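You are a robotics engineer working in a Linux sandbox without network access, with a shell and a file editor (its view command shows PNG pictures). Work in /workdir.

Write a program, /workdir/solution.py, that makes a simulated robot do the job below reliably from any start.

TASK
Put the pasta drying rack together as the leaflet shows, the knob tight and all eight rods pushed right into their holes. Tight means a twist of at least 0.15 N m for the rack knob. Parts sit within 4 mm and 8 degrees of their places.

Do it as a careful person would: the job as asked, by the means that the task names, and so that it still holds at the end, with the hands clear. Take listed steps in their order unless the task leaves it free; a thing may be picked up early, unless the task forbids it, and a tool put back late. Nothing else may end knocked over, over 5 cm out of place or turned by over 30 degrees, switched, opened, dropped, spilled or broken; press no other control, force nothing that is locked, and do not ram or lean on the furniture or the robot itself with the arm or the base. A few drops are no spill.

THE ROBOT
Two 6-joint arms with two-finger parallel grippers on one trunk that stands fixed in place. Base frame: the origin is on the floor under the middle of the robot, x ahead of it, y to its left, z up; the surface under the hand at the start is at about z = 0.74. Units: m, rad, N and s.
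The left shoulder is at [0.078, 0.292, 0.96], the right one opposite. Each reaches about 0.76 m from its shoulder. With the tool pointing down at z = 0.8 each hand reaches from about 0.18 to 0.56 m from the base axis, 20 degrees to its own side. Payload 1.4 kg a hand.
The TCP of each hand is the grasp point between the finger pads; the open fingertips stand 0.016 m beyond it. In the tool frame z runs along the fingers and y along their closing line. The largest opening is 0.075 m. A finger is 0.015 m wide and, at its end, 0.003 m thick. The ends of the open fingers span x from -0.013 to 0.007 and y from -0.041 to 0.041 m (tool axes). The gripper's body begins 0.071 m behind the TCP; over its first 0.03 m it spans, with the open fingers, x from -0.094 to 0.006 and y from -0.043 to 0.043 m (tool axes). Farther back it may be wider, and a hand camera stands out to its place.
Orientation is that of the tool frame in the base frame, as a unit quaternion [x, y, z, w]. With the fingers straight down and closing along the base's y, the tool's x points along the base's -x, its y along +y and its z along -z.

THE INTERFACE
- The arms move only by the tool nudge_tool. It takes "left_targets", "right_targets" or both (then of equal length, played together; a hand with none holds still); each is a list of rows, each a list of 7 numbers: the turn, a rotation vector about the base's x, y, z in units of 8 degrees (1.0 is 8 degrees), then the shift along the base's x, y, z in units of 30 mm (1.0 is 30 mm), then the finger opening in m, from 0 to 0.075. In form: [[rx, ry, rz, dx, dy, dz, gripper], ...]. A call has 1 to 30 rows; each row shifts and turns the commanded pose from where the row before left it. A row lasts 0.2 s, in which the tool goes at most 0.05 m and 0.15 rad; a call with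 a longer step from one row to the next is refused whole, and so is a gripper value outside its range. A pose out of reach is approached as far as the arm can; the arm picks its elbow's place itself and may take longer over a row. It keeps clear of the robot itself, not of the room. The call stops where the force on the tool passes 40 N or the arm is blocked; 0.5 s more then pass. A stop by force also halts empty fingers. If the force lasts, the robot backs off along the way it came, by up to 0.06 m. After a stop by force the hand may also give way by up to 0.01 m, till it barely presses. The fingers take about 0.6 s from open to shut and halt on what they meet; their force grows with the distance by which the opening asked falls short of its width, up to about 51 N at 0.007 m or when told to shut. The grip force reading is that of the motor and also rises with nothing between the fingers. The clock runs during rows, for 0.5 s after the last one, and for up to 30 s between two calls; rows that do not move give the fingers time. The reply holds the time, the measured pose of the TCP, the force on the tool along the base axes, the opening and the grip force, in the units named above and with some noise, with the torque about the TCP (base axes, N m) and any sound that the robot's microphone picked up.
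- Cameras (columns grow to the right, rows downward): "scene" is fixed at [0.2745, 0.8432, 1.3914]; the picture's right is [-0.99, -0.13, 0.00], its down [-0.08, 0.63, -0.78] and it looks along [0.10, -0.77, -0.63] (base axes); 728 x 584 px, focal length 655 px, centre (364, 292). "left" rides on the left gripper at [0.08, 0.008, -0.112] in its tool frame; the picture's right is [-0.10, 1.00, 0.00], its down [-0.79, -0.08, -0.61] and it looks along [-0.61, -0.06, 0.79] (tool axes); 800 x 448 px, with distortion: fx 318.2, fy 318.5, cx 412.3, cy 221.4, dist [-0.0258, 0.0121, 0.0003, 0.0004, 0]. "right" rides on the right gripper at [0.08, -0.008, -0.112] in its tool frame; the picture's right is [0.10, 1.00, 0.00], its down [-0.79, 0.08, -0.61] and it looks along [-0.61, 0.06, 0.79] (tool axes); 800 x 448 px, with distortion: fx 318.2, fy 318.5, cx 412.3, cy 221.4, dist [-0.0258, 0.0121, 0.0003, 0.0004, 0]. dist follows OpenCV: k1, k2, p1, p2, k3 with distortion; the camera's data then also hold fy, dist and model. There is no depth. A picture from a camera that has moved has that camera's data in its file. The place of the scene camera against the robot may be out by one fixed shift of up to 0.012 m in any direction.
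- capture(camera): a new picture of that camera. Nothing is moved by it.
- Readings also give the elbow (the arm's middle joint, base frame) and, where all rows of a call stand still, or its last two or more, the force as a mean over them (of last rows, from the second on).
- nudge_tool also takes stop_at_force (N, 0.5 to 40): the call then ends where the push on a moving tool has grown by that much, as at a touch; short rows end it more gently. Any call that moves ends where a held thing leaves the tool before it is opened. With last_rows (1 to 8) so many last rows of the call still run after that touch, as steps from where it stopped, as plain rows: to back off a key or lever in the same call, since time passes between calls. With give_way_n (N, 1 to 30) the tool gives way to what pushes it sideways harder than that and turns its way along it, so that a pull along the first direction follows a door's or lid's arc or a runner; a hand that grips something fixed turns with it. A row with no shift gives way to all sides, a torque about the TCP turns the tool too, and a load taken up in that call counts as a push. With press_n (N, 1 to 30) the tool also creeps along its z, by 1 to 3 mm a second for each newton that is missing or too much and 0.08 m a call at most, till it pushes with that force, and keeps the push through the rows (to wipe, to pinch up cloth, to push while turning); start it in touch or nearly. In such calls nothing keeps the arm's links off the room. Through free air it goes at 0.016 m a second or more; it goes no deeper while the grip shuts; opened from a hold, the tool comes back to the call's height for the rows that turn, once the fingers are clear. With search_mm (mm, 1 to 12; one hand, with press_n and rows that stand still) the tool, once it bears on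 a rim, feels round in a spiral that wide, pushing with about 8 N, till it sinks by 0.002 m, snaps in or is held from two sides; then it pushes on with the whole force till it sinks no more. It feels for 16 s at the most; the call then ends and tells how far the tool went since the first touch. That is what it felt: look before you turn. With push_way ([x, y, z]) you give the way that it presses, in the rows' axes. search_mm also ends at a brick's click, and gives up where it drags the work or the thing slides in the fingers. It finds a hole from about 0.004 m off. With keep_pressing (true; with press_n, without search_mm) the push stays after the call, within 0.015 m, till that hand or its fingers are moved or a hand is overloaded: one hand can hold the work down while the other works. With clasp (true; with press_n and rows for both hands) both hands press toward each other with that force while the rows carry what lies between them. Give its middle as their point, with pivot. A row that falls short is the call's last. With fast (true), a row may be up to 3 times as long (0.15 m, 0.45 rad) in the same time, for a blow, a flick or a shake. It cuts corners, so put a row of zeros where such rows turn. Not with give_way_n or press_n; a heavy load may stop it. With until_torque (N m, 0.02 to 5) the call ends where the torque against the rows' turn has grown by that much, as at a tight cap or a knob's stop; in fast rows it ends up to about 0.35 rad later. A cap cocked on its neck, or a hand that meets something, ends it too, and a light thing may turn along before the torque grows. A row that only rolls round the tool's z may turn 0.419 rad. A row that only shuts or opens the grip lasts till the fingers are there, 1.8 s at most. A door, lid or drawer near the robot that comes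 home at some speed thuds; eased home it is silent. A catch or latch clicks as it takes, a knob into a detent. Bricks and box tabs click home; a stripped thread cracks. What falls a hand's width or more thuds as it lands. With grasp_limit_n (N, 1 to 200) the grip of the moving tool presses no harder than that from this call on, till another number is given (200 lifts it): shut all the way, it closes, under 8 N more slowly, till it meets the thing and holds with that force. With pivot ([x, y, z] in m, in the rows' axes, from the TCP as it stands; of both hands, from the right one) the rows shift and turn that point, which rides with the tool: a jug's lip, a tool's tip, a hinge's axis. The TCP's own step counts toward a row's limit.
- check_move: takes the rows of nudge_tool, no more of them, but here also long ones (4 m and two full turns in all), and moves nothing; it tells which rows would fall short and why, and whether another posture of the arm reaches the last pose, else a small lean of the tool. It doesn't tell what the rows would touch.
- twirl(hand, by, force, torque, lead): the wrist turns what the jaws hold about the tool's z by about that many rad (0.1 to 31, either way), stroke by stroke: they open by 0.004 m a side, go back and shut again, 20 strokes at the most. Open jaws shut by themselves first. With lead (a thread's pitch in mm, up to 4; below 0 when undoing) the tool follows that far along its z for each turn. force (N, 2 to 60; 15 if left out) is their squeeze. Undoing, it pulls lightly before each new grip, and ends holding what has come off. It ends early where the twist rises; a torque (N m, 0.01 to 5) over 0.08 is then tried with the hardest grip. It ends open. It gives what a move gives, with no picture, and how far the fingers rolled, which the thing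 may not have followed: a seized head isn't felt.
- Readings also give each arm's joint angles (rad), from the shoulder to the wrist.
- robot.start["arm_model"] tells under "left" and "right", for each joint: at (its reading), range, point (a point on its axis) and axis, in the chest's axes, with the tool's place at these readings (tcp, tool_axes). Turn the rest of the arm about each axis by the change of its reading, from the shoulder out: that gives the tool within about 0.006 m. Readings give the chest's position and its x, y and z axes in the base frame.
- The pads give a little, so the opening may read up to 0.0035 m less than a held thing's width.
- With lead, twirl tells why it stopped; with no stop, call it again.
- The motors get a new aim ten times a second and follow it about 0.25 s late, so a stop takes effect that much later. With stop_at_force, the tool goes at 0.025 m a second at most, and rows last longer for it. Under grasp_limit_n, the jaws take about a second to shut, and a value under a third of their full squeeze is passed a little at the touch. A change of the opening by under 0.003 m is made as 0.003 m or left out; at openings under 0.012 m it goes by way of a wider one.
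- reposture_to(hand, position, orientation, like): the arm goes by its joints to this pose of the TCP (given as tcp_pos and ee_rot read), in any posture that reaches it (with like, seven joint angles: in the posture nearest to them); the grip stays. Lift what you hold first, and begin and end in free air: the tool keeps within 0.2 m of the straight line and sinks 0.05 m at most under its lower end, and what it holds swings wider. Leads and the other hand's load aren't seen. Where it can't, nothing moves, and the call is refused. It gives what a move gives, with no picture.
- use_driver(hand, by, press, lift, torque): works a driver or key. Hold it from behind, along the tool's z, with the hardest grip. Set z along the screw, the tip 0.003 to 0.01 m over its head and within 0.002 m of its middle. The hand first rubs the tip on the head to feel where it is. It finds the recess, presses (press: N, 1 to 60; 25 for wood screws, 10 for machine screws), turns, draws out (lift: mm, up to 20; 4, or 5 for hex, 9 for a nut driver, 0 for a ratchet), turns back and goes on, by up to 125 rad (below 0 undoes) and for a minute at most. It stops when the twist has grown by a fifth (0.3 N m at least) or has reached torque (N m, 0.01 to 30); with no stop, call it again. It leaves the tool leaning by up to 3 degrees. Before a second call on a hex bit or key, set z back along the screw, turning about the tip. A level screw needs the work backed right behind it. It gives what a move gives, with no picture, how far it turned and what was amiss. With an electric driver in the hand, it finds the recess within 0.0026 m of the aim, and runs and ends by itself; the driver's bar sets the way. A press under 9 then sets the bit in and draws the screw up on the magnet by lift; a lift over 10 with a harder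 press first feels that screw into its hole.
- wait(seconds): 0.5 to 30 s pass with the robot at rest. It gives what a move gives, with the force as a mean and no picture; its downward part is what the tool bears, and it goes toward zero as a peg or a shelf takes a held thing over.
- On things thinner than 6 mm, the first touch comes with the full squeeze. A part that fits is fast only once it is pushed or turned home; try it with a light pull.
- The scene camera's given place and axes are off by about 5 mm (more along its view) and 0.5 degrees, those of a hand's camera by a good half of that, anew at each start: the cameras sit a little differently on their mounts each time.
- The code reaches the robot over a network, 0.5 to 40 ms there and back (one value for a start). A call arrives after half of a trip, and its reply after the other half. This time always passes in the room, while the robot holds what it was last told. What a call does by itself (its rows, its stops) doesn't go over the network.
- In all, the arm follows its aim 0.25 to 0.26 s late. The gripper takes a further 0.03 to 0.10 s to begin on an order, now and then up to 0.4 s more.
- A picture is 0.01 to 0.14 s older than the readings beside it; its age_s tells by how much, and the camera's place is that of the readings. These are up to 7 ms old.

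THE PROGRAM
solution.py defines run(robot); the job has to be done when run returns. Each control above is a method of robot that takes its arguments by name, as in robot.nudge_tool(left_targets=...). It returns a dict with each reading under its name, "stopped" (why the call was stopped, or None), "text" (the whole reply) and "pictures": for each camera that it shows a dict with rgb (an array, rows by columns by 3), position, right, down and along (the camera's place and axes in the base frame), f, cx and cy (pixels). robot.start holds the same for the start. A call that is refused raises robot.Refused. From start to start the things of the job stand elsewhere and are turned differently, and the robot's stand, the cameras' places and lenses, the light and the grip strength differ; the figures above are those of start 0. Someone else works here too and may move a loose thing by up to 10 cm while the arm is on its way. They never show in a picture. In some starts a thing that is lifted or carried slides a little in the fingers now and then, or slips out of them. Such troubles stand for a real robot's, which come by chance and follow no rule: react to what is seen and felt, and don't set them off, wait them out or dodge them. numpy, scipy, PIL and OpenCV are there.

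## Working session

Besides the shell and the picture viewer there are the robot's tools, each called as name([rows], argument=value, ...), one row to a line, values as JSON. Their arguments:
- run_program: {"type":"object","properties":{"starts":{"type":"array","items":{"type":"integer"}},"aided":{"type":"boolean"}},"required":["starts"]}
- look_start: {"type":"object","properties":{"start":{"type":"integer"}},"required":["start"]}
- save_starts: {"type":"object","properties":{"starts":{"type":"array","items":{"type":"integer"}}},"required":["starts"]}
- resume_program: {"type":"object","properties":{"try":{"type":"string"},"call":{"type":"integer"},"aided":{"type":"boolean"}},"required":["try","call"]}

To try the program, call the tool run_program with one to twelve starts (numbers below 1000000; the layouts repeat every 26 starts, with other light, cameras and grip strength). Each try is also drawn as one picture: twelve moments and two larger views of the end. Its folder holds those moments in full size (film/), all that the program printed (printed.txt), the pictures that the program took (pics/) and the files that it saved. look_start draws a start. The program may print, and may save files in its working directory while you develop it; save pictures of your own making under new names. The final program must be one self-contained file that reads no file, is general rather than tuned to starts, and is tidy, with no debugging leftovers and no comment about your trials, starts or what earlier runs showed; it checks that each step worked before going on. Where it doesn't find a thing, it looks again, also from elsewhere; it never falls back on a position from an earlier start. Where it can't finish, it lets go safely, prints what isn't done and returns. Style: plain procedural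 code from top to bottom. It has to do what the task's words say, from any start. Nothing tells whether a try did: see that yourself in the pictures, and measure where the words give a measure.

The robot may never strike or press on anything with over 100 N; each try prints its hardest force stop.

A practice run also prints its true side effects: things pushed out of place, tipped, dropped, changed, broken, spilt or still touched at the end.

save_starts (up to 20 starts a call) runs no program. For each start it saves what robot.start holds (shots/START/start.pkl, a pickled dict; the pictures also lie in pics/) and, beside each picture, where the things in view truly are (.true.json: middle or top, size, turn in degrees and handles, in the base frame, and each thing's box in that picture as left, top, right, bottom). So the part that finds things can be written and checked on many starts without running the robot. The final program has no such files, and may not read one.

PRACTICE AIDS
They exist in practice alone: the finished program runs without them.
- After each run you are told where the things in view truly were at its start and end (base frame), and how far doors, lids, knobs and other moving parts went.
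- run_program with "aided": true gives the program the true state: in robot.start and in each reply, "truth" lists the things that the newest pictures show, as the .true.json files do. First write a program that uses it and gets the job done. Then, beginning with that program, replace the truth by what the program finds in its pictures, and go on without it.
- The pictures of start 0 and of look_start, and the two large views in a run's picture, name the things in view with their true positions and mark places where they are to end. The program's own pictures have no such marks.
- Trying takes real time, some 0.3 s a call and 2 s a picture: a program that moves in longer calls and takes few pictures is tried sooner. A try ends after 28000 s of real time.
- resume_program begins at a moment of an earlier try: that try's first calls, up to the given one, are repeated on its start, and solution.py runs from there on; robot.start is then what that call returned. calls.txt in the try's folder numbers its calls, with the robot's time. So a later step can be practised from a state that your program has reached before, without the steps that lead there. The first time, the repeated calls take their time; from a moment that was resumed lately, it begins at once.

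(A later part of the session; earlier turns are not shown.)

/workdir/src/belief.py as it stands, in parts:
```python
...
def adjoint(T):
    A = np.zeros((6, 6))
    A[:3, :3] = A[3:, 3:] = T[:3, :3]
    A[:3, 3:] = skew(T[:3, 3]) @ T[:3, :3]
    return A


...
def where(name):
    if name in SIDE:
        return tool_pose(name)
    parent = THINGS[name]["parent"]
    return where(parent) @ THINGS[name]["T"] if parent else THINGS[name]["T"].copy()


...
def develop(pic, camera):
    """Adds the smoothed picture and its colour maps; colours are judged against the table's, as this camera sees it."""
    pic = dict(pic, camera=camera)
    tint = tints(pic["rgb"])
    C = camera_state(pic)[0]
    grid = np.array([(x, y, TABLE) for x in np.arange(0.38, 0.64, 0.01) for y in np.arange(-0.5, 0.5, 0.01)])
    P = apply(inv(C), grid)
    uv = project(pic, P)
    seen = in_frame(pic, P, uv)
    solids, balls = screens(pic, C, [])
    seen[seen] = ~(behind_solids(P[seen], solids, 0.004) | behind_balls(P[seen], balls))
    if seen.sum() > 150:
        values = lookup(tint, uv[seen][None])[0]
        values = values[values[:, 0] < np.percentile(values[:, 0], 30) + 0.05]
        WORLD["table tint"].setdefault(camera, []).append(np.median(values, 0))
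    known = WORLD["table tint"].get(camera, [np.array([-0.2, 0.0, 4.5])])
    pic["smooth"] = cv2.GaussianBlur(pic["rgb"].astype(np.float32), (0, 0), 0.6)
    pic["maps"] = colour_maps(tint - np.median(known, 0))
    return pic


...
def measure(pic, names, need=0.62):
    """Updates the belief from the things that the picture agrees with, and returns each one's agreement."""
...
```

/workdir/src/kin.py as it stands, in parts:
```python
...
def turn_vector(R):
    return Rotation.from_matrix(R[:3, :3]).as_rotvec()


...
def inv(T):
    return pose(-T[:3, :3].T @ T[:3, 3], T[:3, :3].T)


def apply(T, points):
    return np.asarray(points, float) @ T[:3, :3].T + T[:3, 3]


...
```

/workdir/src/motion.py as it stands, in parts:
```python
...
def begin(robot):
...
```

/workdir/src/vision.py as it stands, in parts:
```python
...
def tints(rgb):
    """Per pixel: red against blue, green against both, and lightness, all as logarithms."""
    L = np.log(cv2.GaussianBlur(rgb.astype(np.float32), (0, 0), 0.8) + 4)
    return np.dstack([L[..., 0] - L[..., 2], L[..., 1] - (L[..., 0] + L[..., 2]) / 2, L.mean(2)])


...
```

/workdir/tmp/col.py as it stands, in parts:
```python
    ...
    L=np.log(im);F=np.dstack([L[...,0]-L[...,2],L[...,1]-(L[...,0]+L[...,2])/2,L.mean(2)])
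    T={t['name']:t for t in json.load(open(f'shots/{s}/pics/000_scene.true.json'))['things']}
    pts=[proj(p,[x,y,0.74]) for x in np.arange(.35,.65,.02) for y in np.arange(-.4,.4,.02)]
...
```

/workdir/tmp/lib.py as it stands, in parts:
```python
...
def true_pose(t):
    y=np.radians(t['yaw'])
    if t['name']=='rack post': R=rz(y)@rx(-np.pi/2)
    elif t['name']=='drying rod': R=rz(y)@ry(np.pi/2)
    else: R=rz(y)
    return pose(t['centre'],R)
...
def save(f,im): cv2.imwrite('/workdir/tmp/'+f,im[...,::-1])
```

View /workdir/start0/pics/000_scene.png

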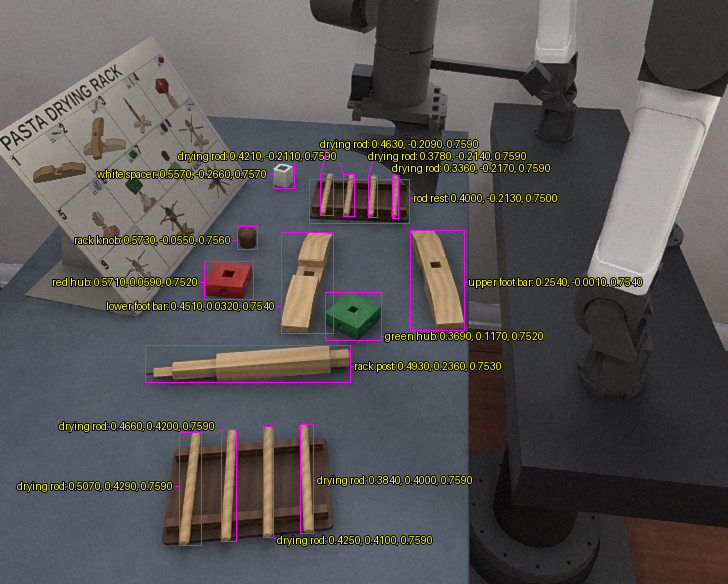

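```bash
cd /workdir && cat src/dev0.py tmp/lib.py tmp/d1.py; rm -f tmp/fit1.pkl tmp/fit2.pkl; python3 -c "
import json
d=json.load(open('shots/0/pics/000_scene.true.json'))
print(type(d))
for t in (d if isinstance(d,list) else d.get('things',d)): print(t)
"; cat tmp/o1 | head -30; cat runs/005_start0/calls.txt | head -8
```

```text
import pickle, time, os
np.set_printoptions(precision=4,suppress=True,linewidth=200)
LOG=[]; CMD={}; GRIP={}; S={}
def note(r):
    S.update({k:v for k,v in r.items() if k not in('pictures','text','truth')}); return r
def read_pose(h): return pose(S[h+'_tcp_pos'],Rotation.from_quat(S[h+'_ee_rot']).as_matrix())
def read_q(h): return np.delete(S[h+'_joint angles'],2)
def begin(robot):
    S['robot']=robot; note(robot.start); LOG.append(('start',robot.start))
    for h in SIDE: CMD[h]=read_pose(h); GRIP[h]=0.075
def row(A,B,g): return list(turn_vector(B[:3,:3]@A[:3,:3].T)/np.radians(8))+list((B[:3,3]-A[:3,3])/0.03)+[g]
def play(h,path,rest=2,**kw):
    path=list(path)+[path[-1]]*rest
    for i in range(0,len(path),30):
        part=path[i:i+30]; rows=[row(a,b,GRIP[h]) for a,b in zip([CMD[h]]+part[:-1],part)]
        t0=time.time()
        r=note(S['robot'].nudge_tool(**{h+'_targets':rows},**kw)); CMD[h]=part[-1]
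        LOG.append(('move',h,CMD[h],r,time.time()-t0))
        if r['stopped']: print('STOP',r['stopped']); CMD[h]=read_pose(h); break
    return r
def fine(A,B,k=1): return np.linalg.norm(A[:3,3]-B[:3,3])<0.045*k and np.linalg.norm(turn_vector(B[:3,:3]@A[:3,:3].T))<0.14*k
def goj(h,T,k=1,**kw):
    q0=solve_arm(h,CMD[h])[0]; q1,m=solve_arm(h,T)
    if m<0.02: print('unreachable',h,T[:3,3],q1,m); return None
    n=1
    while True:
        path=[forward(h,q0+(q1-q0)*i/n) for i in range(n+1)]
        if all(fine(a,b,k) for a,b in zip(path,path[1:])): break
        n+=1
    return play(h,path[1:],**kw)
def gol(h,T,step=0.03,**kw):
    A=CMD[h]; d=T[:3,3]-A[:3,3]; w=turn_vector(T[:3,:3]@A[:3,:3].T)
    n=int(max(np.linalg.norm(d)/step,np.linalg.norm(w)/0.12))+1
    return play(h,[pose(A[:3,3]+d*i/n,turn(w*i/n)@A[:3,:3]) for i in range(1,n+1)],**kw)
def grip(h,g,**kw):
    GRIP[h]=g; return play(h,[CMD[h]],rest=2,**kw)
def cap(c,tag=''):
    t0=time.time(); r=S['robot'].capture(camera=c)
    LOG.append(('pic',c,tag,r,{k:v for k,v in S.items() if k not in('robot','arm_model')},time.time()-t0)); return r['pictures'][c]
def dump(): pickle.dump(LOG,open('log.pkl','wb'))
def truth(name,r=None): return [t for t in (r or S['robot'].start)['truth'] if t['name']==name]
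D=np.radians
def view(h,target,heading,lean,dist,ang=15,roll=0):
    R=tool_axes(D(heading),D(lean),D(roll)); d=np.array([-np.sin(D(ang)),0,np.cos(D(ang))])
    return pose(np.array(target)-R@(np.array([0.08,0.008*SIDE[h],-0.112])+dist*d),R)
import pickle,json,time,sys,types
for f in ('head','kin','shapes','vision','belief','finding','motion'): exec(compile(open(f'/workdir/src/{f}.py').read(),f,'exec'))
np.set_printoptions(precision=3,suppress=True,linewidth=200)
def true_pose(t):
    y=np.radians(t['yaw'])
    if t['name']=='rack post': R=rz(y)@rx(-np.pi/2)
    elif t['name']=='drying rod': R=rz(y)@ry(np.pi/2)
    else: R=rz(y)
    return pose(t['centre'],R)
def draw(pic,Ss,sc=1):
    im=cv2.resize(pic['rgb'],None,fx=sc,fy=sc,interpolation=cv2.INTER_CUBIC)
    for S in Ss:
        for i,(u,v) in enumerate(S['uv']):
            cv2.circle(im,(int(round(((u+.5)*sc-.5)*4)),int(round(((v+.5)*sc-.5)*4))),3,(0,255,255),-1,cv2.LINE_AA,2)
    return im
def save(f,im): cv2.imwrite('/workdir/tmp/'+f,im[...,::-1])
exec(open('/workdir/tmp/lib.py').read())
for s in range(int(sys.argv[1]),int(sys.argv[2])):
    st=pickle.load(open(f'shots/{s}/start.pkl','rb'));begin(types.SimpleNamespace(start=st));t0=time.time()
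    pic=develop(st['pictures']['scene'],'scene');search(pic,list(SHAPES));t1=time.time();lf=find_leaflet(pic)
    TR=[t for c in('scene','left','right') for t in json.load(open(f'shots/{s}/pics/000_{c}.true.json'))['things']]
    o=[]
    for n in SHAPES:
        if n not in THINGS:
            if n not in RODS: o.append(n[:8]+' -')
            continue
        e=min(np.linalg.norm(where(n)[:2,3]-t['centre'][:2]) for t in TR if n.startswith(t['name']))
        if n not in RODS or e>.02: o.append(f"{n[:8]} {WORLD['scores'][n]:.2f}/{e*1000:.0f}"+('!!!' if e>.02 else ''))
    print(s,f'{t1-t0:.1f}s',' '.join(o),'rods',sum(r in THINGS for r in RODS),'leaf %.2f'%lf[0],None if lf[1] is None else (lf[1][:2,3],round(np.degrees(yaw_of(lf[1])))))
<class 'dict'>
{'name': 'lower foot bar', 'centre': [0.451, 0.032, 0.754], 'size': [0.24, 0.04, 0.028], 'yaw': -89.0, 'tilt': 0, 'foot_top_z': [0.74, 0.768], 'box': [281, 232, 333, 333]}
{'name': 'upper foot bar', 'centre': [0.254, -0.001, 0.754], 'size': [0.24, 0.04, 0.028], 'yaw': 103.0, 'tilt': 0, 'foot_top_z': [0.74, 0.768], 'box': [410, 230, 464, 330]}
{'name': 'rack post', 'centre': [0.493, 0.236, 0.753], 'size': [0.026, 0.026, 0.27], 'yaw': -76.0, 'tilt': 90, 'foot_top_z': [0.74, 0.766], 'box': [145, 345, 350, 382]}
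{'name': 'red hub', 'centre': [0.571, 0.059, 0.752], 'size': [0.059, 0.059, 0.024], 'yaw': -180.0, 'tilt': 0, 'foot_top_z': [0.74, 0.764], 'box': [204, 261, 253, 299]}
{'name': 'white spacer', 'centre': [0.557, -0.266, 0.757], 'size': [0.028, 0.028, 0.034], 'yaw': 160.0, 'tilt': 0, 'foot_top_z': [0.74, 0.774], 'box': [273, 163, 294, 188]}
{'name': 'green hub', 'centre': [0.369, 0.117, 0.752], 'size': [0.059, 0.059, 0.024], 'yaw': 152.0, 'tilt': 0, 'foot_top_z': [0.74, 0.764], 'box': [325, 292, 381, 340]}
{'name': 'drying rod', 'centre': [0.384, 0.4, 0.759], 'size': [0.14, 0.01, 0.01], 'yaw': -77.0, 'tilt': 5, 'foot_top_z': [0.754, 0.764], 'box': [300, 424, 313, 533]}
{'name': 'drying rod', 'centre': [0.425, 0.41, 0.759], 'size': [0.14, 0.01, 0.01], 'yaw': -77.0, 'tilt': 5, 'foot_top_z': [0.754, 0.764], 'box': [263, 426, 273, 537]}
{'name': 'drying rod', 'centre': [0.466, 0.42, 0.759], 'size': [0.14, 0.01, 0.01], 'yaw': -77.0, 'tilt': 5, 'foot_top_z': [0.754, 0.764], 'box': [221, 429, 236, 541]}
{'name': 'drying rod', 'centre': [0.507, 0.429, 0.759], 'size': [0.14, 0.01, 0.01], 'yaw': -77.0, 'tilt': 5, 'foot_top_z': [0.754, 0.764], 'box': [179, 432, 201, 545]}
{'name': 'drying rod', 'centre': [0.336, -0.217, 0.759], 'size': [0.14, 0.01, 0.01], 'yaw': -86.0, 'tilt': 5, 'foot_top_z': [0.754, 0.764], 'box': [392, 175, 398, 218]}
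{'name': 'drying rod', 'centre': [0.378, -0.214, 0.759], 'size': [0.14, 0.01, 0.01], 'yaw': -86.0, 'tilt': 5, 'foot_top_z': [0.754, 0.764], 'box': [368, 175, 377, 217]}
{'name': 'drying rod', 'centre': [0.421, -0.211, 0.759], 'size': [0.14, 0.01, 0.01], 'yaw': -86.0, 'tilt': 5, 'foot_top_z': [0.754, 0.764], 'box': [343, 174, 354, 216]}
{'name': 'drying rod', 'centre': [0.463, -0.209, 0.759], 'size': [0.14, 0.01, 0.01], 'yaw': -86.0, 'tilt': 5, 'foot_top_z': [0.754, 0.764], 'box': [320, 173, 333, 215]}
{'name': 'rack knob', 'centre': [0.573, -0.055, 0.756], 'size': [0.032, 0.031, 0.032], 'yaw': -94.0, 'tilt': 0, 'foot_top_z': [0.74, 0.772], 'box': [237, 226, 257, 249]}
{'name': 'rod rest', 'centre': [0.4, -0.213, 0.75], 'size': [0.12, 0.18, 0.02], 'yaw': -86.0, 'tilt': 0, 'foot_top_z': [0.74, 0.76], 'box': [309, 179, 409, 223]}
0 6.2s lower fo 0.88/15 upper fo 0.94/13 rack pos 0.79/14 red hub 0.92/18 white sp - green hu 0.95/14 rack kno 0.96/18 rods 8 leaf 0.81 (array([ 0.796, -0.045]), -12)
1 6.0s lower fo - upper fo 0.96/14 rack pos 0.95/14 red hub 0.83/16 white sp - green hu - rack kno 0.96/15 drying r 0.75/203!!! rods 8 leaf 0.81 (array([0.838, 0.016]), 3)
2 5.9s lower fo 0.89/20!!! upper fo 0.90/18 rack pos 0.80/16 red hub 0.90/28!!! white sp - green hu 0.77/24!!! rack kno 0.96/31!!! drying r 0.77/33!!! drying r 0.71/24!!! rods 6 leaf 0.83 (array([ 0.828, -0.016]), -3)
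3 5.6s lower fo - upper fo 0.98/9 rack pos - red hub 0.94/10 white sp 0.98/11 green hu 0.93/11 rack kno 0.93/11 rods 4 leaf 0.79 (array([0.888, 0.036]), 3)
4 5.5s lower fo 0.97/15 upper fo 0.96/14 rack pos 0.83/11 red hub 0.77/18 white sp 0.90/18 green hu 0.98/16 rack kno 0.96/17 rods 4 leaf 0.87 (array([ 0.898, -0.126]), -3)
5 5.1s lower fo 0.90/14 upper fo 0.98/15 rack pos 0.94/18 red hub 0.90/16 white sp 0.94/14 green hu 0.91/13 rack kno 0.84/12 drying r 0.88/22!!! drying r 0.87/22!!! drying r 0.85/20!!! drying r 0.82/21!!! rods 6 leaf 0.92 (array([0.874, 0.021]), 15)
6 5.1s lower fo 0.92/3 upper fo 0.97/6 rack pos 0.96/3 red hub 0.93/8 white sp 0.96/8 green hu 0.94/5 rack kno 0.95/7 rods 4 leaf 0.84 (array([0.878, 0.08 ]), 0)
7 4.8s lower fo 0.96/19 upper fo - rack pos - red hub 0.92/18 white sp 0.96/20!!! green hu 0.97/17 rack kno 0.93/16 drying r 0.73/310!!! rods 5 leaf 0.82 (array([0.848, 0.084]), -3)
8 5.2s lower fo 0.94/14 upper fo 0.95/16 rack pos 0.93/14 red hub 0.88/19 white sp 0.97/16 green hu 0.91/18 rack kno 0.95/21!!! drying r 0.77/330!!! rods 5 leaf 0.82 (array([ 0.898, -0.042]), -6)
9 5.0s lower fo 0.75/10 upper fo 0.91/13 rack pos 0.76/12 red hub 0.94/9 white sp 0.75/7 green hu 0.92/8 rack kno 0.92/8 rods 4 leaf 0.91 (array([ 0.908, -0.068]), 6)
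10 5.4s lower fo 0.98/5 upper fo 0.98/4 rack pos 0.95/4 red hub 0.95/5 white sp - green hu 0.93/6 rack kno 0.95/5 rods 8 leaf 0.88 (array([0.896, 0.125]), -12)
11 4.7s lower fo 0.94/30!!! upper fo 0.92/27!!! rack pos 0.90/25!!! red hub 0.90/30!!! white sp 0.80/32!!! green hu 0.96/29!!! rack kno 0.96/35!!! drying r 0.93/26!!! drying r 0.89/24!!! drying r 0.88/24!!! drying r 0.88/23!!! drying r 0.81/41!!! drying r 0.80/285!!! drying r 0.72/162!!! rods 7 leaf 0.84 (array([ 0.808, -0.076]), -3)
12 4.6s lower fo 0.98/15 upper fo 0.96/14 rack pos 0.96/14 red hub 0.94/16 white sp 0.95/18 green hu - rack kno 0.95/18 drying r 0.79/344!!! drying r 0.79/113!!! rods 6 leaf 0.81 (array([ 0.868, -0.08 ]), 0)
1 1.6 s nudge_tool
2 3.7 s nudge_tool
3 4.4 s nudge_tool
4 5.2 s nudge_tool
5 5.9 s nudge_tool
6 6.7 s nudge_tool
7 7.4 s nudge_tool
8 8.1 s nudge_tool
```

```bash
cd /workdir && cat > tmp/d2.py <<'EOF'
exec(open('/workdir/tmp/lib.py').read())
for s in range(int(sys.argv[1]),int(sys.argv[2])):
    st=pickle.load(open(f'shots/{s}/start.pkl','rb'));begin(types.SimpleNamespace(start=st))
    pic=develop(st['pictures']['scene'],'scene')
    TR=json.load(open(f'shots/{s}/pics/000_scene.true.json'))['things']
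    C0=where('scene')
    put('scene',C0,[0.008]*3+[0.008]*3)
    B=adjoint(inv(C0)); WORLD['P'][SLOT['scene'],SLOT['scene']]+=B@np.diag(np.square([.003,.003,.003,.02,.02,.01]))@B.T
    k=0
    for t in TR:
        if t['name'] in SHAPES: put(t['name'],true_pose(t),[4e-4]*3+[.002,.002,.006])
        elif t['name']=='drying rod': put(RODS[k],true_pose(t),[4e-4]*3+[.002,.002,.006]);k+=1
    P0=WORLD['P'].copy()
    sc=measure(pic,[n for n in THINGS if n in SHAPES])
    D=where('scene')@inv(C0)
    print(s,'cam',C0[:3,3],'shift at cam mm',((where('scene')-C0)[:3,3]*1e3).round(0),'rot mrad',(turn_vector(D)*1e3).round(0),'shift at origin',(D[:3,3]*1e3).round(0),'at table',((apply(D,[.45,0,.74])-[.45,0,.74])*1e3).round(0),len(sc),sum(v>.62 for v in sc.values()))
EOF
(OMP_NUM_THREADS=1 python3 tmp/d2.py 0 13 > tmp/o1 &  OMP_NUM_THREADS=1 python3 tmp/d2.py 13 26 > tmp/o2; wait); cat tmp/o1 tmp/o2
```

```text
0 cam [0.275 0.843 1.391] shift at cam mm [ -3. -13. -12.] rot mrad [-4. 10. -4.] shift at origin [-20. -17.  -6.] at table [-13. -16. -11.] 15 15
1 cam [0.18  0.773 1.488] shift at cam mm [-3. -7. -5.] rot mrad [-7.  4. -2.] shift at origin [-10. -18.   2.] at table [ -7. -13.  -0.] 13 13
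2 cam [0.124 0.693 1.501] shift at cam mm [ -3.   3. -12.] rot mrad [1. 5. 5.] shift at origin [ -8.   4. -12.] at table [ -4.   5. -14.] 13 13
3 cam [ 0.205 -0.607  1.656] shift at cam mm [-7. -2. -3.] rot mrad [2. 2. 2.] shift at origin [-11.   1.  -1.] at table [-10.   0.  -2.] 14 14
4 cam [0.289 0.733 1.408] shift at cam mm [ 2. -2. -8.] rot mrad [ -4.   9. -11.] shift at origin [-19.  -5.  -2.] at table [-12.  -7.  -6.] 11 11
5 cam [ 0.328 -0.645  1.632] shift at cam mm [ 4. -2. -5.] rot mrad [ 2. -7. -9.] shift at origin [21.  5. -6.] at table [16. -1. -3.] 15 15
6 cam [0.268 0.633 1.651] shift at cam mm [  2.   0. -10.] rot mrad [-0. -1. -3.] shift at origin [ 1.  0. -9.] at table [ 0. -1. -9.] 13 13
7 cam [ 0.122 -0.646  1.477] shift at cam mm [ 7.  7. -9.] rot mrad [-11. -14.  -6.] shift at origin [ 31.  -8. -18.] at table [ 21.  -3. -11.] 13 13
8 cam [0.147 1.36  1.924] shift at cam mm [ 4. -4. -8.] rot mrad [ 5. -7. -1.] shift at origin [ 16.   5. -16.] at table [ 11.   1. -12.] 12 12
9 cam [ 0.244 -0.684  1.654] shift at cam mm [-4. -1. -8.] rot mrad [ -3. -11.  -1.] shift at origin [ 15.  -7. -13.] at table [ 6. -4. -8.] 15 14
10 cam [0.288 0.702 1.612] shift at cam mm [-6. -4. -7.] rot mrad [-0. -7. -3.] shift at origin [ 2. -4. -9.] at table [-3. -5. -6.] 15 15
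11 cam [0.083 0.943 1.573] shift at cam mm [-3.  6. -2.] rot mrad [ 7.  3. 11.] shift at origin [ 2. 16. -8.] at table [  4.  16. -10.] 13 12
12 cam [-0.036  1.255  1.824] shift at cam mm [ 1.  7. -3.] rot mrad [ 4. -5. -3.] shift at origin [ 5. 14. -7.] at table [ 2.  9. -5.] 11 11
13 cam [0.296 0.694 1.607] shift at cam mm [-5.  1. -8.] rot mrad [-6.  9.  2.] shift at origin [-19.  -9.  -1.] at table [-12.  -4.  -6.] 15 15
14 cam [0.385 0.764 1.472] shift at cam mm [ 2.  7. -9.] rot mrad [14. -3. -3.] shift at origin [  3.  30. -21.] at table [  1.  18. -20.] 15 15
15 cam [0.183 1.058 1.707] shift at cam mm [ 1.  1. -6.] rot mrad [ 1. -1.  3.] shift at origin [ 7.  2. -7.] at table [ 5.  3. -6.] 12 12
16 cam [0.116 1.418 1.806] shift at cam mm [ -3.  -1. -10.] rot mrad [ 2. -2. -2.] shift at origin [ -2.   3. -12.] at table [ -4.   1. -12.] 13 13
17 cam [ 0.143 -0.173  1.83 ] shift at cam mm [4. 9. 0.] rot mrad [ 3. -2. -7.] shift at origin [10. 16.  0.] at table [ 8. 11.  1.] 13 13
18 cam [-0.396  0.685  2.163] shift at cam mm [ -8. -10.   2.] rot mrad [ 5. -5.  6.] shift at origin [6. 2. 1.] at table [3. 1. 3.] 14 14
19 cam [0.278 0.686 1.911] shift at cam mm [7. 7. 1.] rot mrad [-8.  1.  6.] shift at origin [ 10. -11.   7.] at table [10. -2.  7.] 15 15
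20 cam [ 0.359 -0.631  1.55 ] shift at cam mm [ 6.  1. -7.] rot mrad [-1. -7. -9.] shift at origin [ 23.   3. -11.] at table [17. -0. -7.] 13 13
21 cam [-0.136  1.002  1.547] shift at cam mm [ 9.  0. -4.] rot mrad [-5. -1. 12.] shift at origin [23. -6.  2.] at table [22.  4.  2.] 13 13
22 cam [-0.329  0.71   2.227] shift at cam mm [ 1.  3. -3.] rot mrad [10. -1.  2.] shift at origin [  3.  24. -10.] at table [ 3. 18. -9.] 15 15
23 cam [ 0.097 -0.651  1.582] shift at cam mm [-1.  2. -6.] rot mrad [-11.  -0.  -6.] shift at origin [  2. -16. -14.] at table [  2. -10. -14.] 11 11
24 cam [-0.545  0.825  1.988] shift at cam mm [ 2. -2. -6.] rot mrad [-4.  4. -5.] shift at origin [-10. -13.  -5.] at table [ -7. -12.  -7.] 12 11
25 cam [0.128 0.762 1.54 ] shift at cam mm [-5.  0.  4.] rot mrad [-2. -1. -3.] shift at origin [-6. -2.  5.] at table [-6. -2.  5.] 13 13
```

```bash
cd /workdir && cat > tmp/t1.py <<'EOF'
import pickle,numpy as np
L=pickle.load(open('runs/004_start0/log.pkl','rb'))
t=0;A=[]
for e in L:
    if e[0]=='move':
        A.append((e[3]['t']-t,e[4])); t=e[3]['t']; last=e
    if e[0]=='pic': print('pic %.1f'%e[5],end=' ')
print(np.round(A,1).tolist())
print({k:(v if k!='pictures' else list(v)) for k,v in last[3].items() if k!='truth'})
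EOF
python3 tmp/t1.py; cat src/e2.py; head -c 2500 runs/005_start0/printed.txt
```

```text
pic 1.4 pic 1.5 pic 0.9 pic 1.0 pic 0.9 pic 1.1 pic 1.0 pic 0.9 pic 2.2 pic 0.9 pic 0.9 pic 0.9 pic 0.7 pic 0.7 pic 0.8 pic 0.8 pic 1.0 pic 1.1 pic 1.1 pic 2.2 pic 1.2 pic 0.8 pic 0.8 pic 0.9 pic 1.0 pic 0.9 pic 0.9 pic 0.7 pic 1.3 pic 0.9 pic 1.1 pic 1.1 pic 0.9 pic 1.5 pic 1.2 pic 1.0 pic 0.8 pic 1.1 pic 1.0 pic 0.9 pic 0.8 pic 0.7 [[1.6, 1.8], [3.2, 2.9], [1.6, 1.5], [1.6, 1.3], [2.5, 2.1], [2.1, 2.0], [2.2, 1.5], [2.2, 1.6], [2.4, 1.5], [2.0, 1.2], [2.8, 1.6], [2.2, 1.1], [2.0, 1.0], [3.0, 1.5], [2.2, 1.1], [1.6, 0.7], [2.0, 0.9], [3.0, 1.7], [4.0, 2.4], [3.6, 1.8], [2.6, 1.2], [4.2, 2.6], [3.4, 2.2], [2.2, 1.0], [2.8, 1.7], [4.2, 2.5], [4.8, 2.4], [3.6, 1.8], [3.2, 1.6], [1.8, 0.8], [5.4, 2.4], [3.0, 1.7], [1.8, 0.9], [3.4, 2.0], [2.0, 1.1], [5.0, 2.3], [2.4, 1.2], [3.3, 1.5], [1.8, 0.9], [2.6, 1.2], [2.2, 1.3], [1.8, 1.0], [1.6, 0.7], [1.4, 0.7]]
{'stopped': None, 'text': "t: 118.3\nleft_tcp_pos: [0.3008, 0.3983, 0.9463]\nleft_ee_rot: [-0.151, 0.988, 0.002, -0.006]\nleft_wrist_force: [0.4, 0.0, -1.5]\nleft_mean force: [0.42, -0.11, -1.08]\nleft_moment: [0.02, -0.01, 0.03]\nleft_grip_width: 0.075\nleft_gripper_force: 0.1\nleft_joint angles: [-0.372, 0.141, 0.0, 1.81, 1.203, 1.578, -0.068]\nleft_elbow: [0.1132, 0.321, 1.2209]\nright_tcp_pos: [0.236, -0.0165, 0.8137]\nright_ee_rot: [-0.53, 0.82, 0.084, 0.2]\nright_wrist_force: [2.2, 1.9, 0.3]\nright_mean force: [1.52, 1.85, -0.44]\nright_moment: [-0.04, 0.05, 0.05]\nright_grip_width: 0.0299\nright_gripper_force: 0.0\nright_joint angles: [1.045, 0.239, 0.0, 2.293, 0.173, 1.602, -0.11]\nright_elbow: [0.1013, -0.229, 1.217]\nright joints allow a turn about the tool's z of: [2.269, -0.698]\nchest position: [-0.0001, -0.0, 0.9601]\nchest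 axes: [[1.0, 0.0, 0.0], [0.0, 1.0, 0.0], [0.0, 0.0, 1.0]]", 't': 118.3, 'left_tcp_pos': [0.3008, 0.3983, 0.9463], 'left_ee_rot': [-0.151, 0.988, 0.002, -0.006], 'left_wrist_force': [0.4, 0.0, -1.5], 'left_mean force': [0.42, -0.11, -1.08], 'left_moment': [0.02, -0.01, 0.03], 'left_grip_width': 0.075, 'left_gripper_force': 0.1, 'left_joint angles': [-0.372, 0.141, 0.0, 1.81, 1.203, 1.578, -0.068], 'left_elbow': [0.1132, 0.321, 1.2209], 'right_tcp_pos': [0.236, -0.0165, 0.8137], 'right_ee_rot': [-0.53, 0.82, 0.084, 0.2], 'right_wrist_force': [2.2, 1.9, 0.3], 'right_mean force': [1.52, 1.85, -0.44], 'right_moment': [-0.04, 0.05, 0.05], 'right_grip_width': 0.0299, 'right_gripper_force': 0.0, 'right_joint angles': [1.045, 0.239, 0.0, 2.293, 0.173, 1.602, -0.11], 'right_elbow': [0.1013, -0.229, 1.217], "right joints allow a turn about the tool's z of": [2.269, -0.698], 'chest position': [-0.0001, -0.0, 0.9601], 'chest axes': [[1.0, 0.0, 0.0], [0.0, 1.0, 0.0], [0.0, 0.0, 1.0]], 'pictures': []}
def run(robot):
    begin(robot)
    h='left'; grip(h,0.0)
    A=pose([0.40,0.12,0.90],tool_axes(-0.4,D(30)))
    goj(h,A)
    def rep(tag):
        qc=solve_arm(h,CMD[h])[0]; T=read_pose(h)
        print(tag,'cmd',((CMD[h][:3,3]-A[:3,3])*1000).round(1),'got',((T[:3,3]-A[:3,3])*1000).round(1),'dq',((read_q(h)-qc)*1000).round(0),S[h+'_wrist_force'],S.get(h+'_mean force'),S['t'])
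    for ax in (2,1):
        for d in [2]*7+[-2]*10:
            play(h,[shifted(CMD[h],np.eye(3)[ax]*d*1e-3)],rest=0); rep('step')
        goj(h,A)
    note(robot.wait(seconds=3)); rep('wait')
    amp=np.array([8,20,10,14,14,12])*1e-3
    rng=np.random.default_rng(0)
    for k in range(8):
        q=solve_arm(h,A)[0]
        goj(h,forward(h,q+rng.choice([-1,1],6)*0.06))
        fs=[1.2,-1,.8,-.65,.5,-.35,.2,0] if k<4 else [1.3,1.3,-1,-1,.7,.7,-.5,-.5,.3,.3,0]
        goj(h,A,rest=0); rep('plain')
        play(h,[forward(h,q+amp*f) for f in fs],rest=0); rep('dither')
    A=pose([0.36,0.2,0.77],tool_axes(-0.3,0)); A[:3,3]=[0.30,0.30,0.77]
    goj(h,shifted(A,[0,0,.1])); gol(h,A); rep('above')
    for k in range(10):
        play(h,[shifted(CMD[h],[0,0,-0.005])],rest=2); rep('press')
        if abs(S[h+'_wrist_force'][2])>22: break
    for d in ([.005,0,0],)*4+([0,.005,0],)*4:
        play(h,[shifted(CMD[h],d)],rest=2); rep('side'); print('     ',read_q(h),S[h+'_moment'])
    gol(h,shifted(A,[0,0,.03])); rep('up')
    r=gol(h,shifted(A,[0,0,-.04]),step=0.005,stop_at_force=6); rep('touch'); print(r['text'][-400:])
    play(h,[CMD[h]]); rep('hold')
    gol(h,shifted(CMD[h],[0,0,.03])); rep('up')
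    dump()
step cmd [-0.  0.  2.] got [ 1.3 -1.1  5.6] dq [-1. -8. -3. -0. -4.  8.] [0.4, 0.3, 0.1] [0.24, 0.67, 1.34] 4.4
step cmd [-0.  0.  4.] got [ 1.  -0.9  5.5] dq [-1. -5.  2. -6. -4.  8.] [-1.0, 0.8, 1.1] [0.24, 0.67, 1.34] 5.2
step cmd [-0.  0.  6.] got [-1.   0.2  4.7] dq [-1. -3.  8. -4. -4.  6.] [-0.4, 0.7, 0.2] [0.24, 0.67, 1.34] 5.9
step cmd [-0.  0.  8.] got [-1.6  0.6  4.8] dq [-1. -0. 11. -9. -4.  6.] [-1.8, 0.3, -1.3] [0.24, 0.67, 1.34] 6.7
step cmd [-0.  0. 10.] got [-0.8  0.2  7.4] dq [-1.  2.  8. -8. -4.  6.] [0.2, -0.3, -1.3] [0.24, 0.67, 1.34] 7.4
step cmd [-0.  0. 12.] got [-1.6  0.8  7.4] dq [-1.  5. 10. -7. -4.  6.] [0.1, 0.9, -0.7] [0.24, 0.67, 1.34] 8.1
step cmd [-0.  0. 14.] got [-0.8  0.1  9.6] dq [-1.  7.  6. -6. -4.  6.] [-0.6, 0.4, -1.1] [0.24, 0.67, 1.34] 8.9
step cmd [-0.  0. 12.] got [-0.8  0.   9.6] dq [-1.  5.  1.  2. -4.  4.] [1.2, 0.2, 0.7] [0.24, 0.67, 1.34] 9.6
step cmd [-0.  0. 10.] got [-0.6  0.2  9.9] dq [-1.  2. -5.  6. -4.  4.] [0.8, -0.8, 1.1] [0.24, 0.67, 1.34] 10.3
step cmd [-0.  0.  8.] got [ 0.8 -0.1  9.9] dq [ -2.  -0. -10.   9.  -4.   4.] [0.9, -0.9, 0.8] [0.24, 0.67, 1.34] 11.1
step cmd [-0.  0.  6.] got [ 0.6 -0.4  8.8] dq [-1. -3. -8. 10. -4.  4.] [0.4, 0.4, 1.5] [0.24, 0.67, 1.34] 11.8
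step cmd [-0.  0.  4.] got [ 0.7 -0.6  7.7] dq [ -1.  -5. -10.  11.  -4.   4.] [0.5, -0.1, 0.9] [0.24, 0.67, 1.34] 12.5
step cmd [-0.  0.  2.] got [ 1.  -0.4  6.6] dq [-2. -8. -8.  7. -2.  4.] [1.4, -1.3, 1.0] [0.24, 0.67, 1.34] 13.3
step cmd [-0.  0. -0.] got [ 0.7 -0.7  5.1] dq [-1. -9. -8. 10. -2.  4.] [0.3, 0.8, 0.4] [0.24, 0.67, 1.34] 14.0
step cmd [-0.  0. -2.] got [ 0.9 -0.6  2.6] dq [-1. -7. -8.  9. -2.  4.] [0.5, 0.0, 1.1] [0.24, 0.67, 1.34] 14.8
step cmd [-0.  0. -4.] got [ 0.8 -0.8  0.4] dq [-1. -7. -8. 10. -2.  4.] [-0.4, 0.8, 0.9] [0.24, 0.67, 1.34] 15.5
step cmd [-0.  0. -6.] got [ 1.7 -1.6 -1.1] dq [  1.  -6. -10.   7.  -2.   4.] [-0.6, 0.8, 2.3] [0.24, 0.67, 1.34] 16.2
step cmd [-0.  2. -0.] got [-0.5  1.2 -2. ] dq [ 3.  6.  2. -2.  1.  6.] [1.1, -0.5, -0.9] [-1.14, 0.89, -1.62] 18.1
step cmd [-0.  4. -0.] got [-0.6  1.8 -1.9] dq [ 6.  9. -3. -1.  3.  8.] [0.8, -0.5, 0.0] [-1.14, 0.89, -1.62] 18.8
step cmd [-0.  6. -0.] got [ 0.3  3.5 -2.1] dq [ 7. 13. -7. -0.  4.  8.] [1.3, -0.7, 0.7] [-1.14, 0.89, -1.62] 19.6
step cmd [-0.  8. -0.] got [ 1.2  6.2 -1.9] dq [ 5. 12. -7.  0.  6.  6.] [2.2, -1.6, 0.1] [-1.14, 0.89, -1.62] 20.3
step cmd [-0. 10. -0.] got [ 1.8  8.1 -2.1] dq [  6.  15. -11.   1.   9.   7.] [1.4, -2.0
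```

```bash
cd /workdir && cat > tmp/d3.py <<'EOF'
exec(open('/workdir/tmp/lib.py').read())
rows=[]
for s in range(26):
    st=pickle.load(open(f'shots/{s}/start.pkl','rb'));begin(types.SimpleNamespace(start=st))
    TR={}
    for c in('scene','left','right'):
        for t in json.load(open(f'shots/{s}/pics/000_{c}.true.json'))['things']: TR[(t['name'],tuple(t['centre']))]=t
    for t in TR.values():
        if t['name']=='rod rest':
            T=true_pose(t); o=[apply(inv(T),r['centre'])[:2] for r in TR.values() if r['name']=='drying rod' and np.linalg.norm(np.subtract(r['centre'],t['centre']))<.1]
            if s%4==0: print(s,t['yaw'],t['size'],(np.array(o)*1e3).round(0).tolist())
    pic=develop(st['pictures']['scene'],'scene')
    t=[t for t in json.load(open(f'shots/{s}/pics/000_scene.true.json'))['things'] if t['name']==SPACER and 'box' in t]
    if t:
        b=t[0]['box'];u,v=(b[0]+b[2])//2,(b[1]+b[3])//2
        if min(u,v)<24: continue
        sl=np.s_[v-24:v+24,u-24:u+24]
        tint=tints(pic['rgb'])-np.median(WORLD['table tint']['scene'],0)
        w=tint[v-5:v+6,u-5:u+6].reshape(-1,3); w=w[np.argsort(w[:,2])]
        print('   sp',s,'table',np.median(WORLD['table tint']['scene'],0),'bright',w[-20:].mean(0),'mid',w[50:70].mean(0),'dark',w[10:30].mean(0))
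        im=np.vstack([pic['rgb'][sl],np.dstack([(pic['maps']['white'][sl]*255).astype(np.uint8)]*3)])
        if im.shape==(96,48,3): rows.append(im)
rows=rows[:24]+[rows[0]*0]*(24-len(rows))
save('a.png',cv2.resize(np.vstack([np.hstack(rows[:12]),np.hstack(rows[12:])]),None,fx=2,fy=2,interpolation=cv2.INTER_NEAREST))
EOF
OMP_NUM_THREADS=1 python3 tmp/d3.py
```

```text
0 -86.0 [0.12, 0.18, 0.02] [[-0.0, -64.0], [-1.0, -22.0], [-1.0, 21.0], [0.0, 63.0]]
   sp 0 table [-0.185 -0.011  4.514] bright [0.217 0.009 0.63 ] mid [0.221 0.007 0.333] dark [0.23  0.014 0.24 ]
   sp 1 table [-0.322  0.006  4.795] bright [ 0.299 -0.001  0.659] mid [0.252 0.011 0.16 ] dark [ 0.225  0.014 -0.266]
   sp 2 table [-0.152  0.021  4.608] bright [0.229 0.007 0.38 ] mid [ 0.191 -0.001 -0.005] dark [ 0.253  0.003 -0.268]
   sp 3 table [-0.286 -0.003  4.688] bright [0.233 0.013 0.722] mid [0.188 0.022 0.18 ] dark [ 0.216  0.027 -0.263]
4 -101.0 [0.12, 0.18, 0.02] [[-1.0, -63.0], [-1.0, -22.0], [-0.0, 21.0], [-0.0, 63.0]]
   sp 4 table [-0.182 -0.007  4.595] bright [0.212 0.01  0.568] mid [0.218 0.005 0.267] dark [0.216 0.01  0.218]
   sp 5 table [-0.127  0.013  4.55 ] bright [ 0.147 -0.003  0.607] mid [0.167 0.008 0.097] dark [ 0.197  0.015 -0.216]
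   sp 6 table [-0.232  0.004  4.474] bright [0.222 0.013 0.621] mid [0.223 0.009 0.232] dark [ 0.223  0.011 -0.029]
   sp 7 table [-0.432  0.034  4.645] bright [0.247 0.008 0.501] mid [0.209 0.025 0.15 ] dark [0.21  0.025 0.062]
8 -115.0 [0.12, 0.18, 0.02] [[-0.0, -63.0], [-0.0, -21.0], [0.0, 21.0], [0.0, 63.0]]
   sp 8 table [-0.239 -0.007  4.845] bright [0.24  0.008 0.62 ] mid [0.268 0.016 0.355] dark [0.255 0.012 0.249]
   sp 9 table [-0.233 -0.008  4.864] bright [0.232 0.009 0.604] mid [0.215 0.023 0.236] dark [0.227 0.02  0.156]
   sp 10 table [-0.113  0.     4.483] bright [0.205 0.011 0.765] mid [0.218 0.012 0.281] dark [0.214 0.009 0.101]
   sp 11 table [-0.22  -0.028  4.653] bright [0.229 0.017 0.518] mid [ 0.19   0.015 -0.016] dark [ 0.188  0.016 -0.082]
12 -119.0 [0.12, 0.18, 0.02] [[-0.0, -63.0], [0.0, -21.0], [0.0, 22.0], [1.0, 64.0]]
   sp 12 table [-0.178 -0.016  4.847] bright [0.194 0.011 0.451] mid [ 0.194  0.002 -0.145] dark [ 0.183  0.008 -0.244]
   sp 13 table [-0.14  -0.037  4.559] bright [0.196 0.016 0.787] mid [0.191 0.014 0.48 ] dark [ 0.228  0.01  -0.015]
   sp 14 table [-0.235 -0.005  4.385] bright [0.232 0.003 0.515] mid [ 0.283 -0.012  0.122] dark [ 0.285 -0.011  0.072]
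   sp 15 table [-0.105  0.008  4.643] bright [0.155 0.005 0.795] mid [0.251 0.014 0.478] dark [0.229 0.012 0.378]
16 -56.0 [0.12, 0.18, 0.02] [[1.0, -63.0], [0.0, -21.0], [0.0, 22.0], [1.0, 64.0]]
   sp 16 table [-0.294  0.008  4.504] bright [0.208 0.006 0.171] mid [0.209 0.005 0.048] dark [ 0.179  0.    -0.444]
   sp 17 table [-0.19   0.013  4.597] bright [0.201 0.009 0.748] mid [0.203 0.021 0.001] dark [ 0.214  0.025 -0.543]
   sp 18 table [-0.169  0.033  4.515] bright [0.211 0.004 0.712] mid [0.22  0.018 0.179] dark [0.228 0.029 0.025]
   sp 19 table [-0.126  0.019  4.532] bright [0.211 0.001 0.669] mid [0.246 0.011 0.232] dark [0.241 0.011 0.085]
20 -127.0 [0.12, 0.18, 0.02] [[-0.0, -64.0], [-0.0, -21.0], [0.0, 21.0], [0.0, 63.0]]
   sp 20 table [-0.219  0.002  4.488] bright [0.207 0.016 0.742] mid [0.196 0.022 0.152] dark [ 0.213  0.042 -0.74 ]
   sp 21 table [-0.118 -0.005  4.635] bright [0.156 0.009 0.738] mid [0.192 0.014 0.309] dark [0.169 0.01  0.171]
   sp 22 table [-0.252 -0.027  4.683] bright [0.24  0.016 0.675] mid [0.205 0.007 0.228] dark [0.207 0.013 0.032]
   sp 23 table [-0.094 -0.003  4.505] bright [0.168 0.012 0.776] mid [0.152 0.015 0.225] dark [0.159 0.017 0.106]
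24 -89.0 [0.12, 0.18, 0.02] [[-0.0, -64.0], [1.0, -22.0], [0.0, 21.0], [1.0, 63.0]]
   sp 25 table [-0.278 -0.005  4.807] bright [0.2   0.011 0.184] mid [ 0.062  0.006 -0.137] dark [ 0.174 -0.006 -0.696]
```

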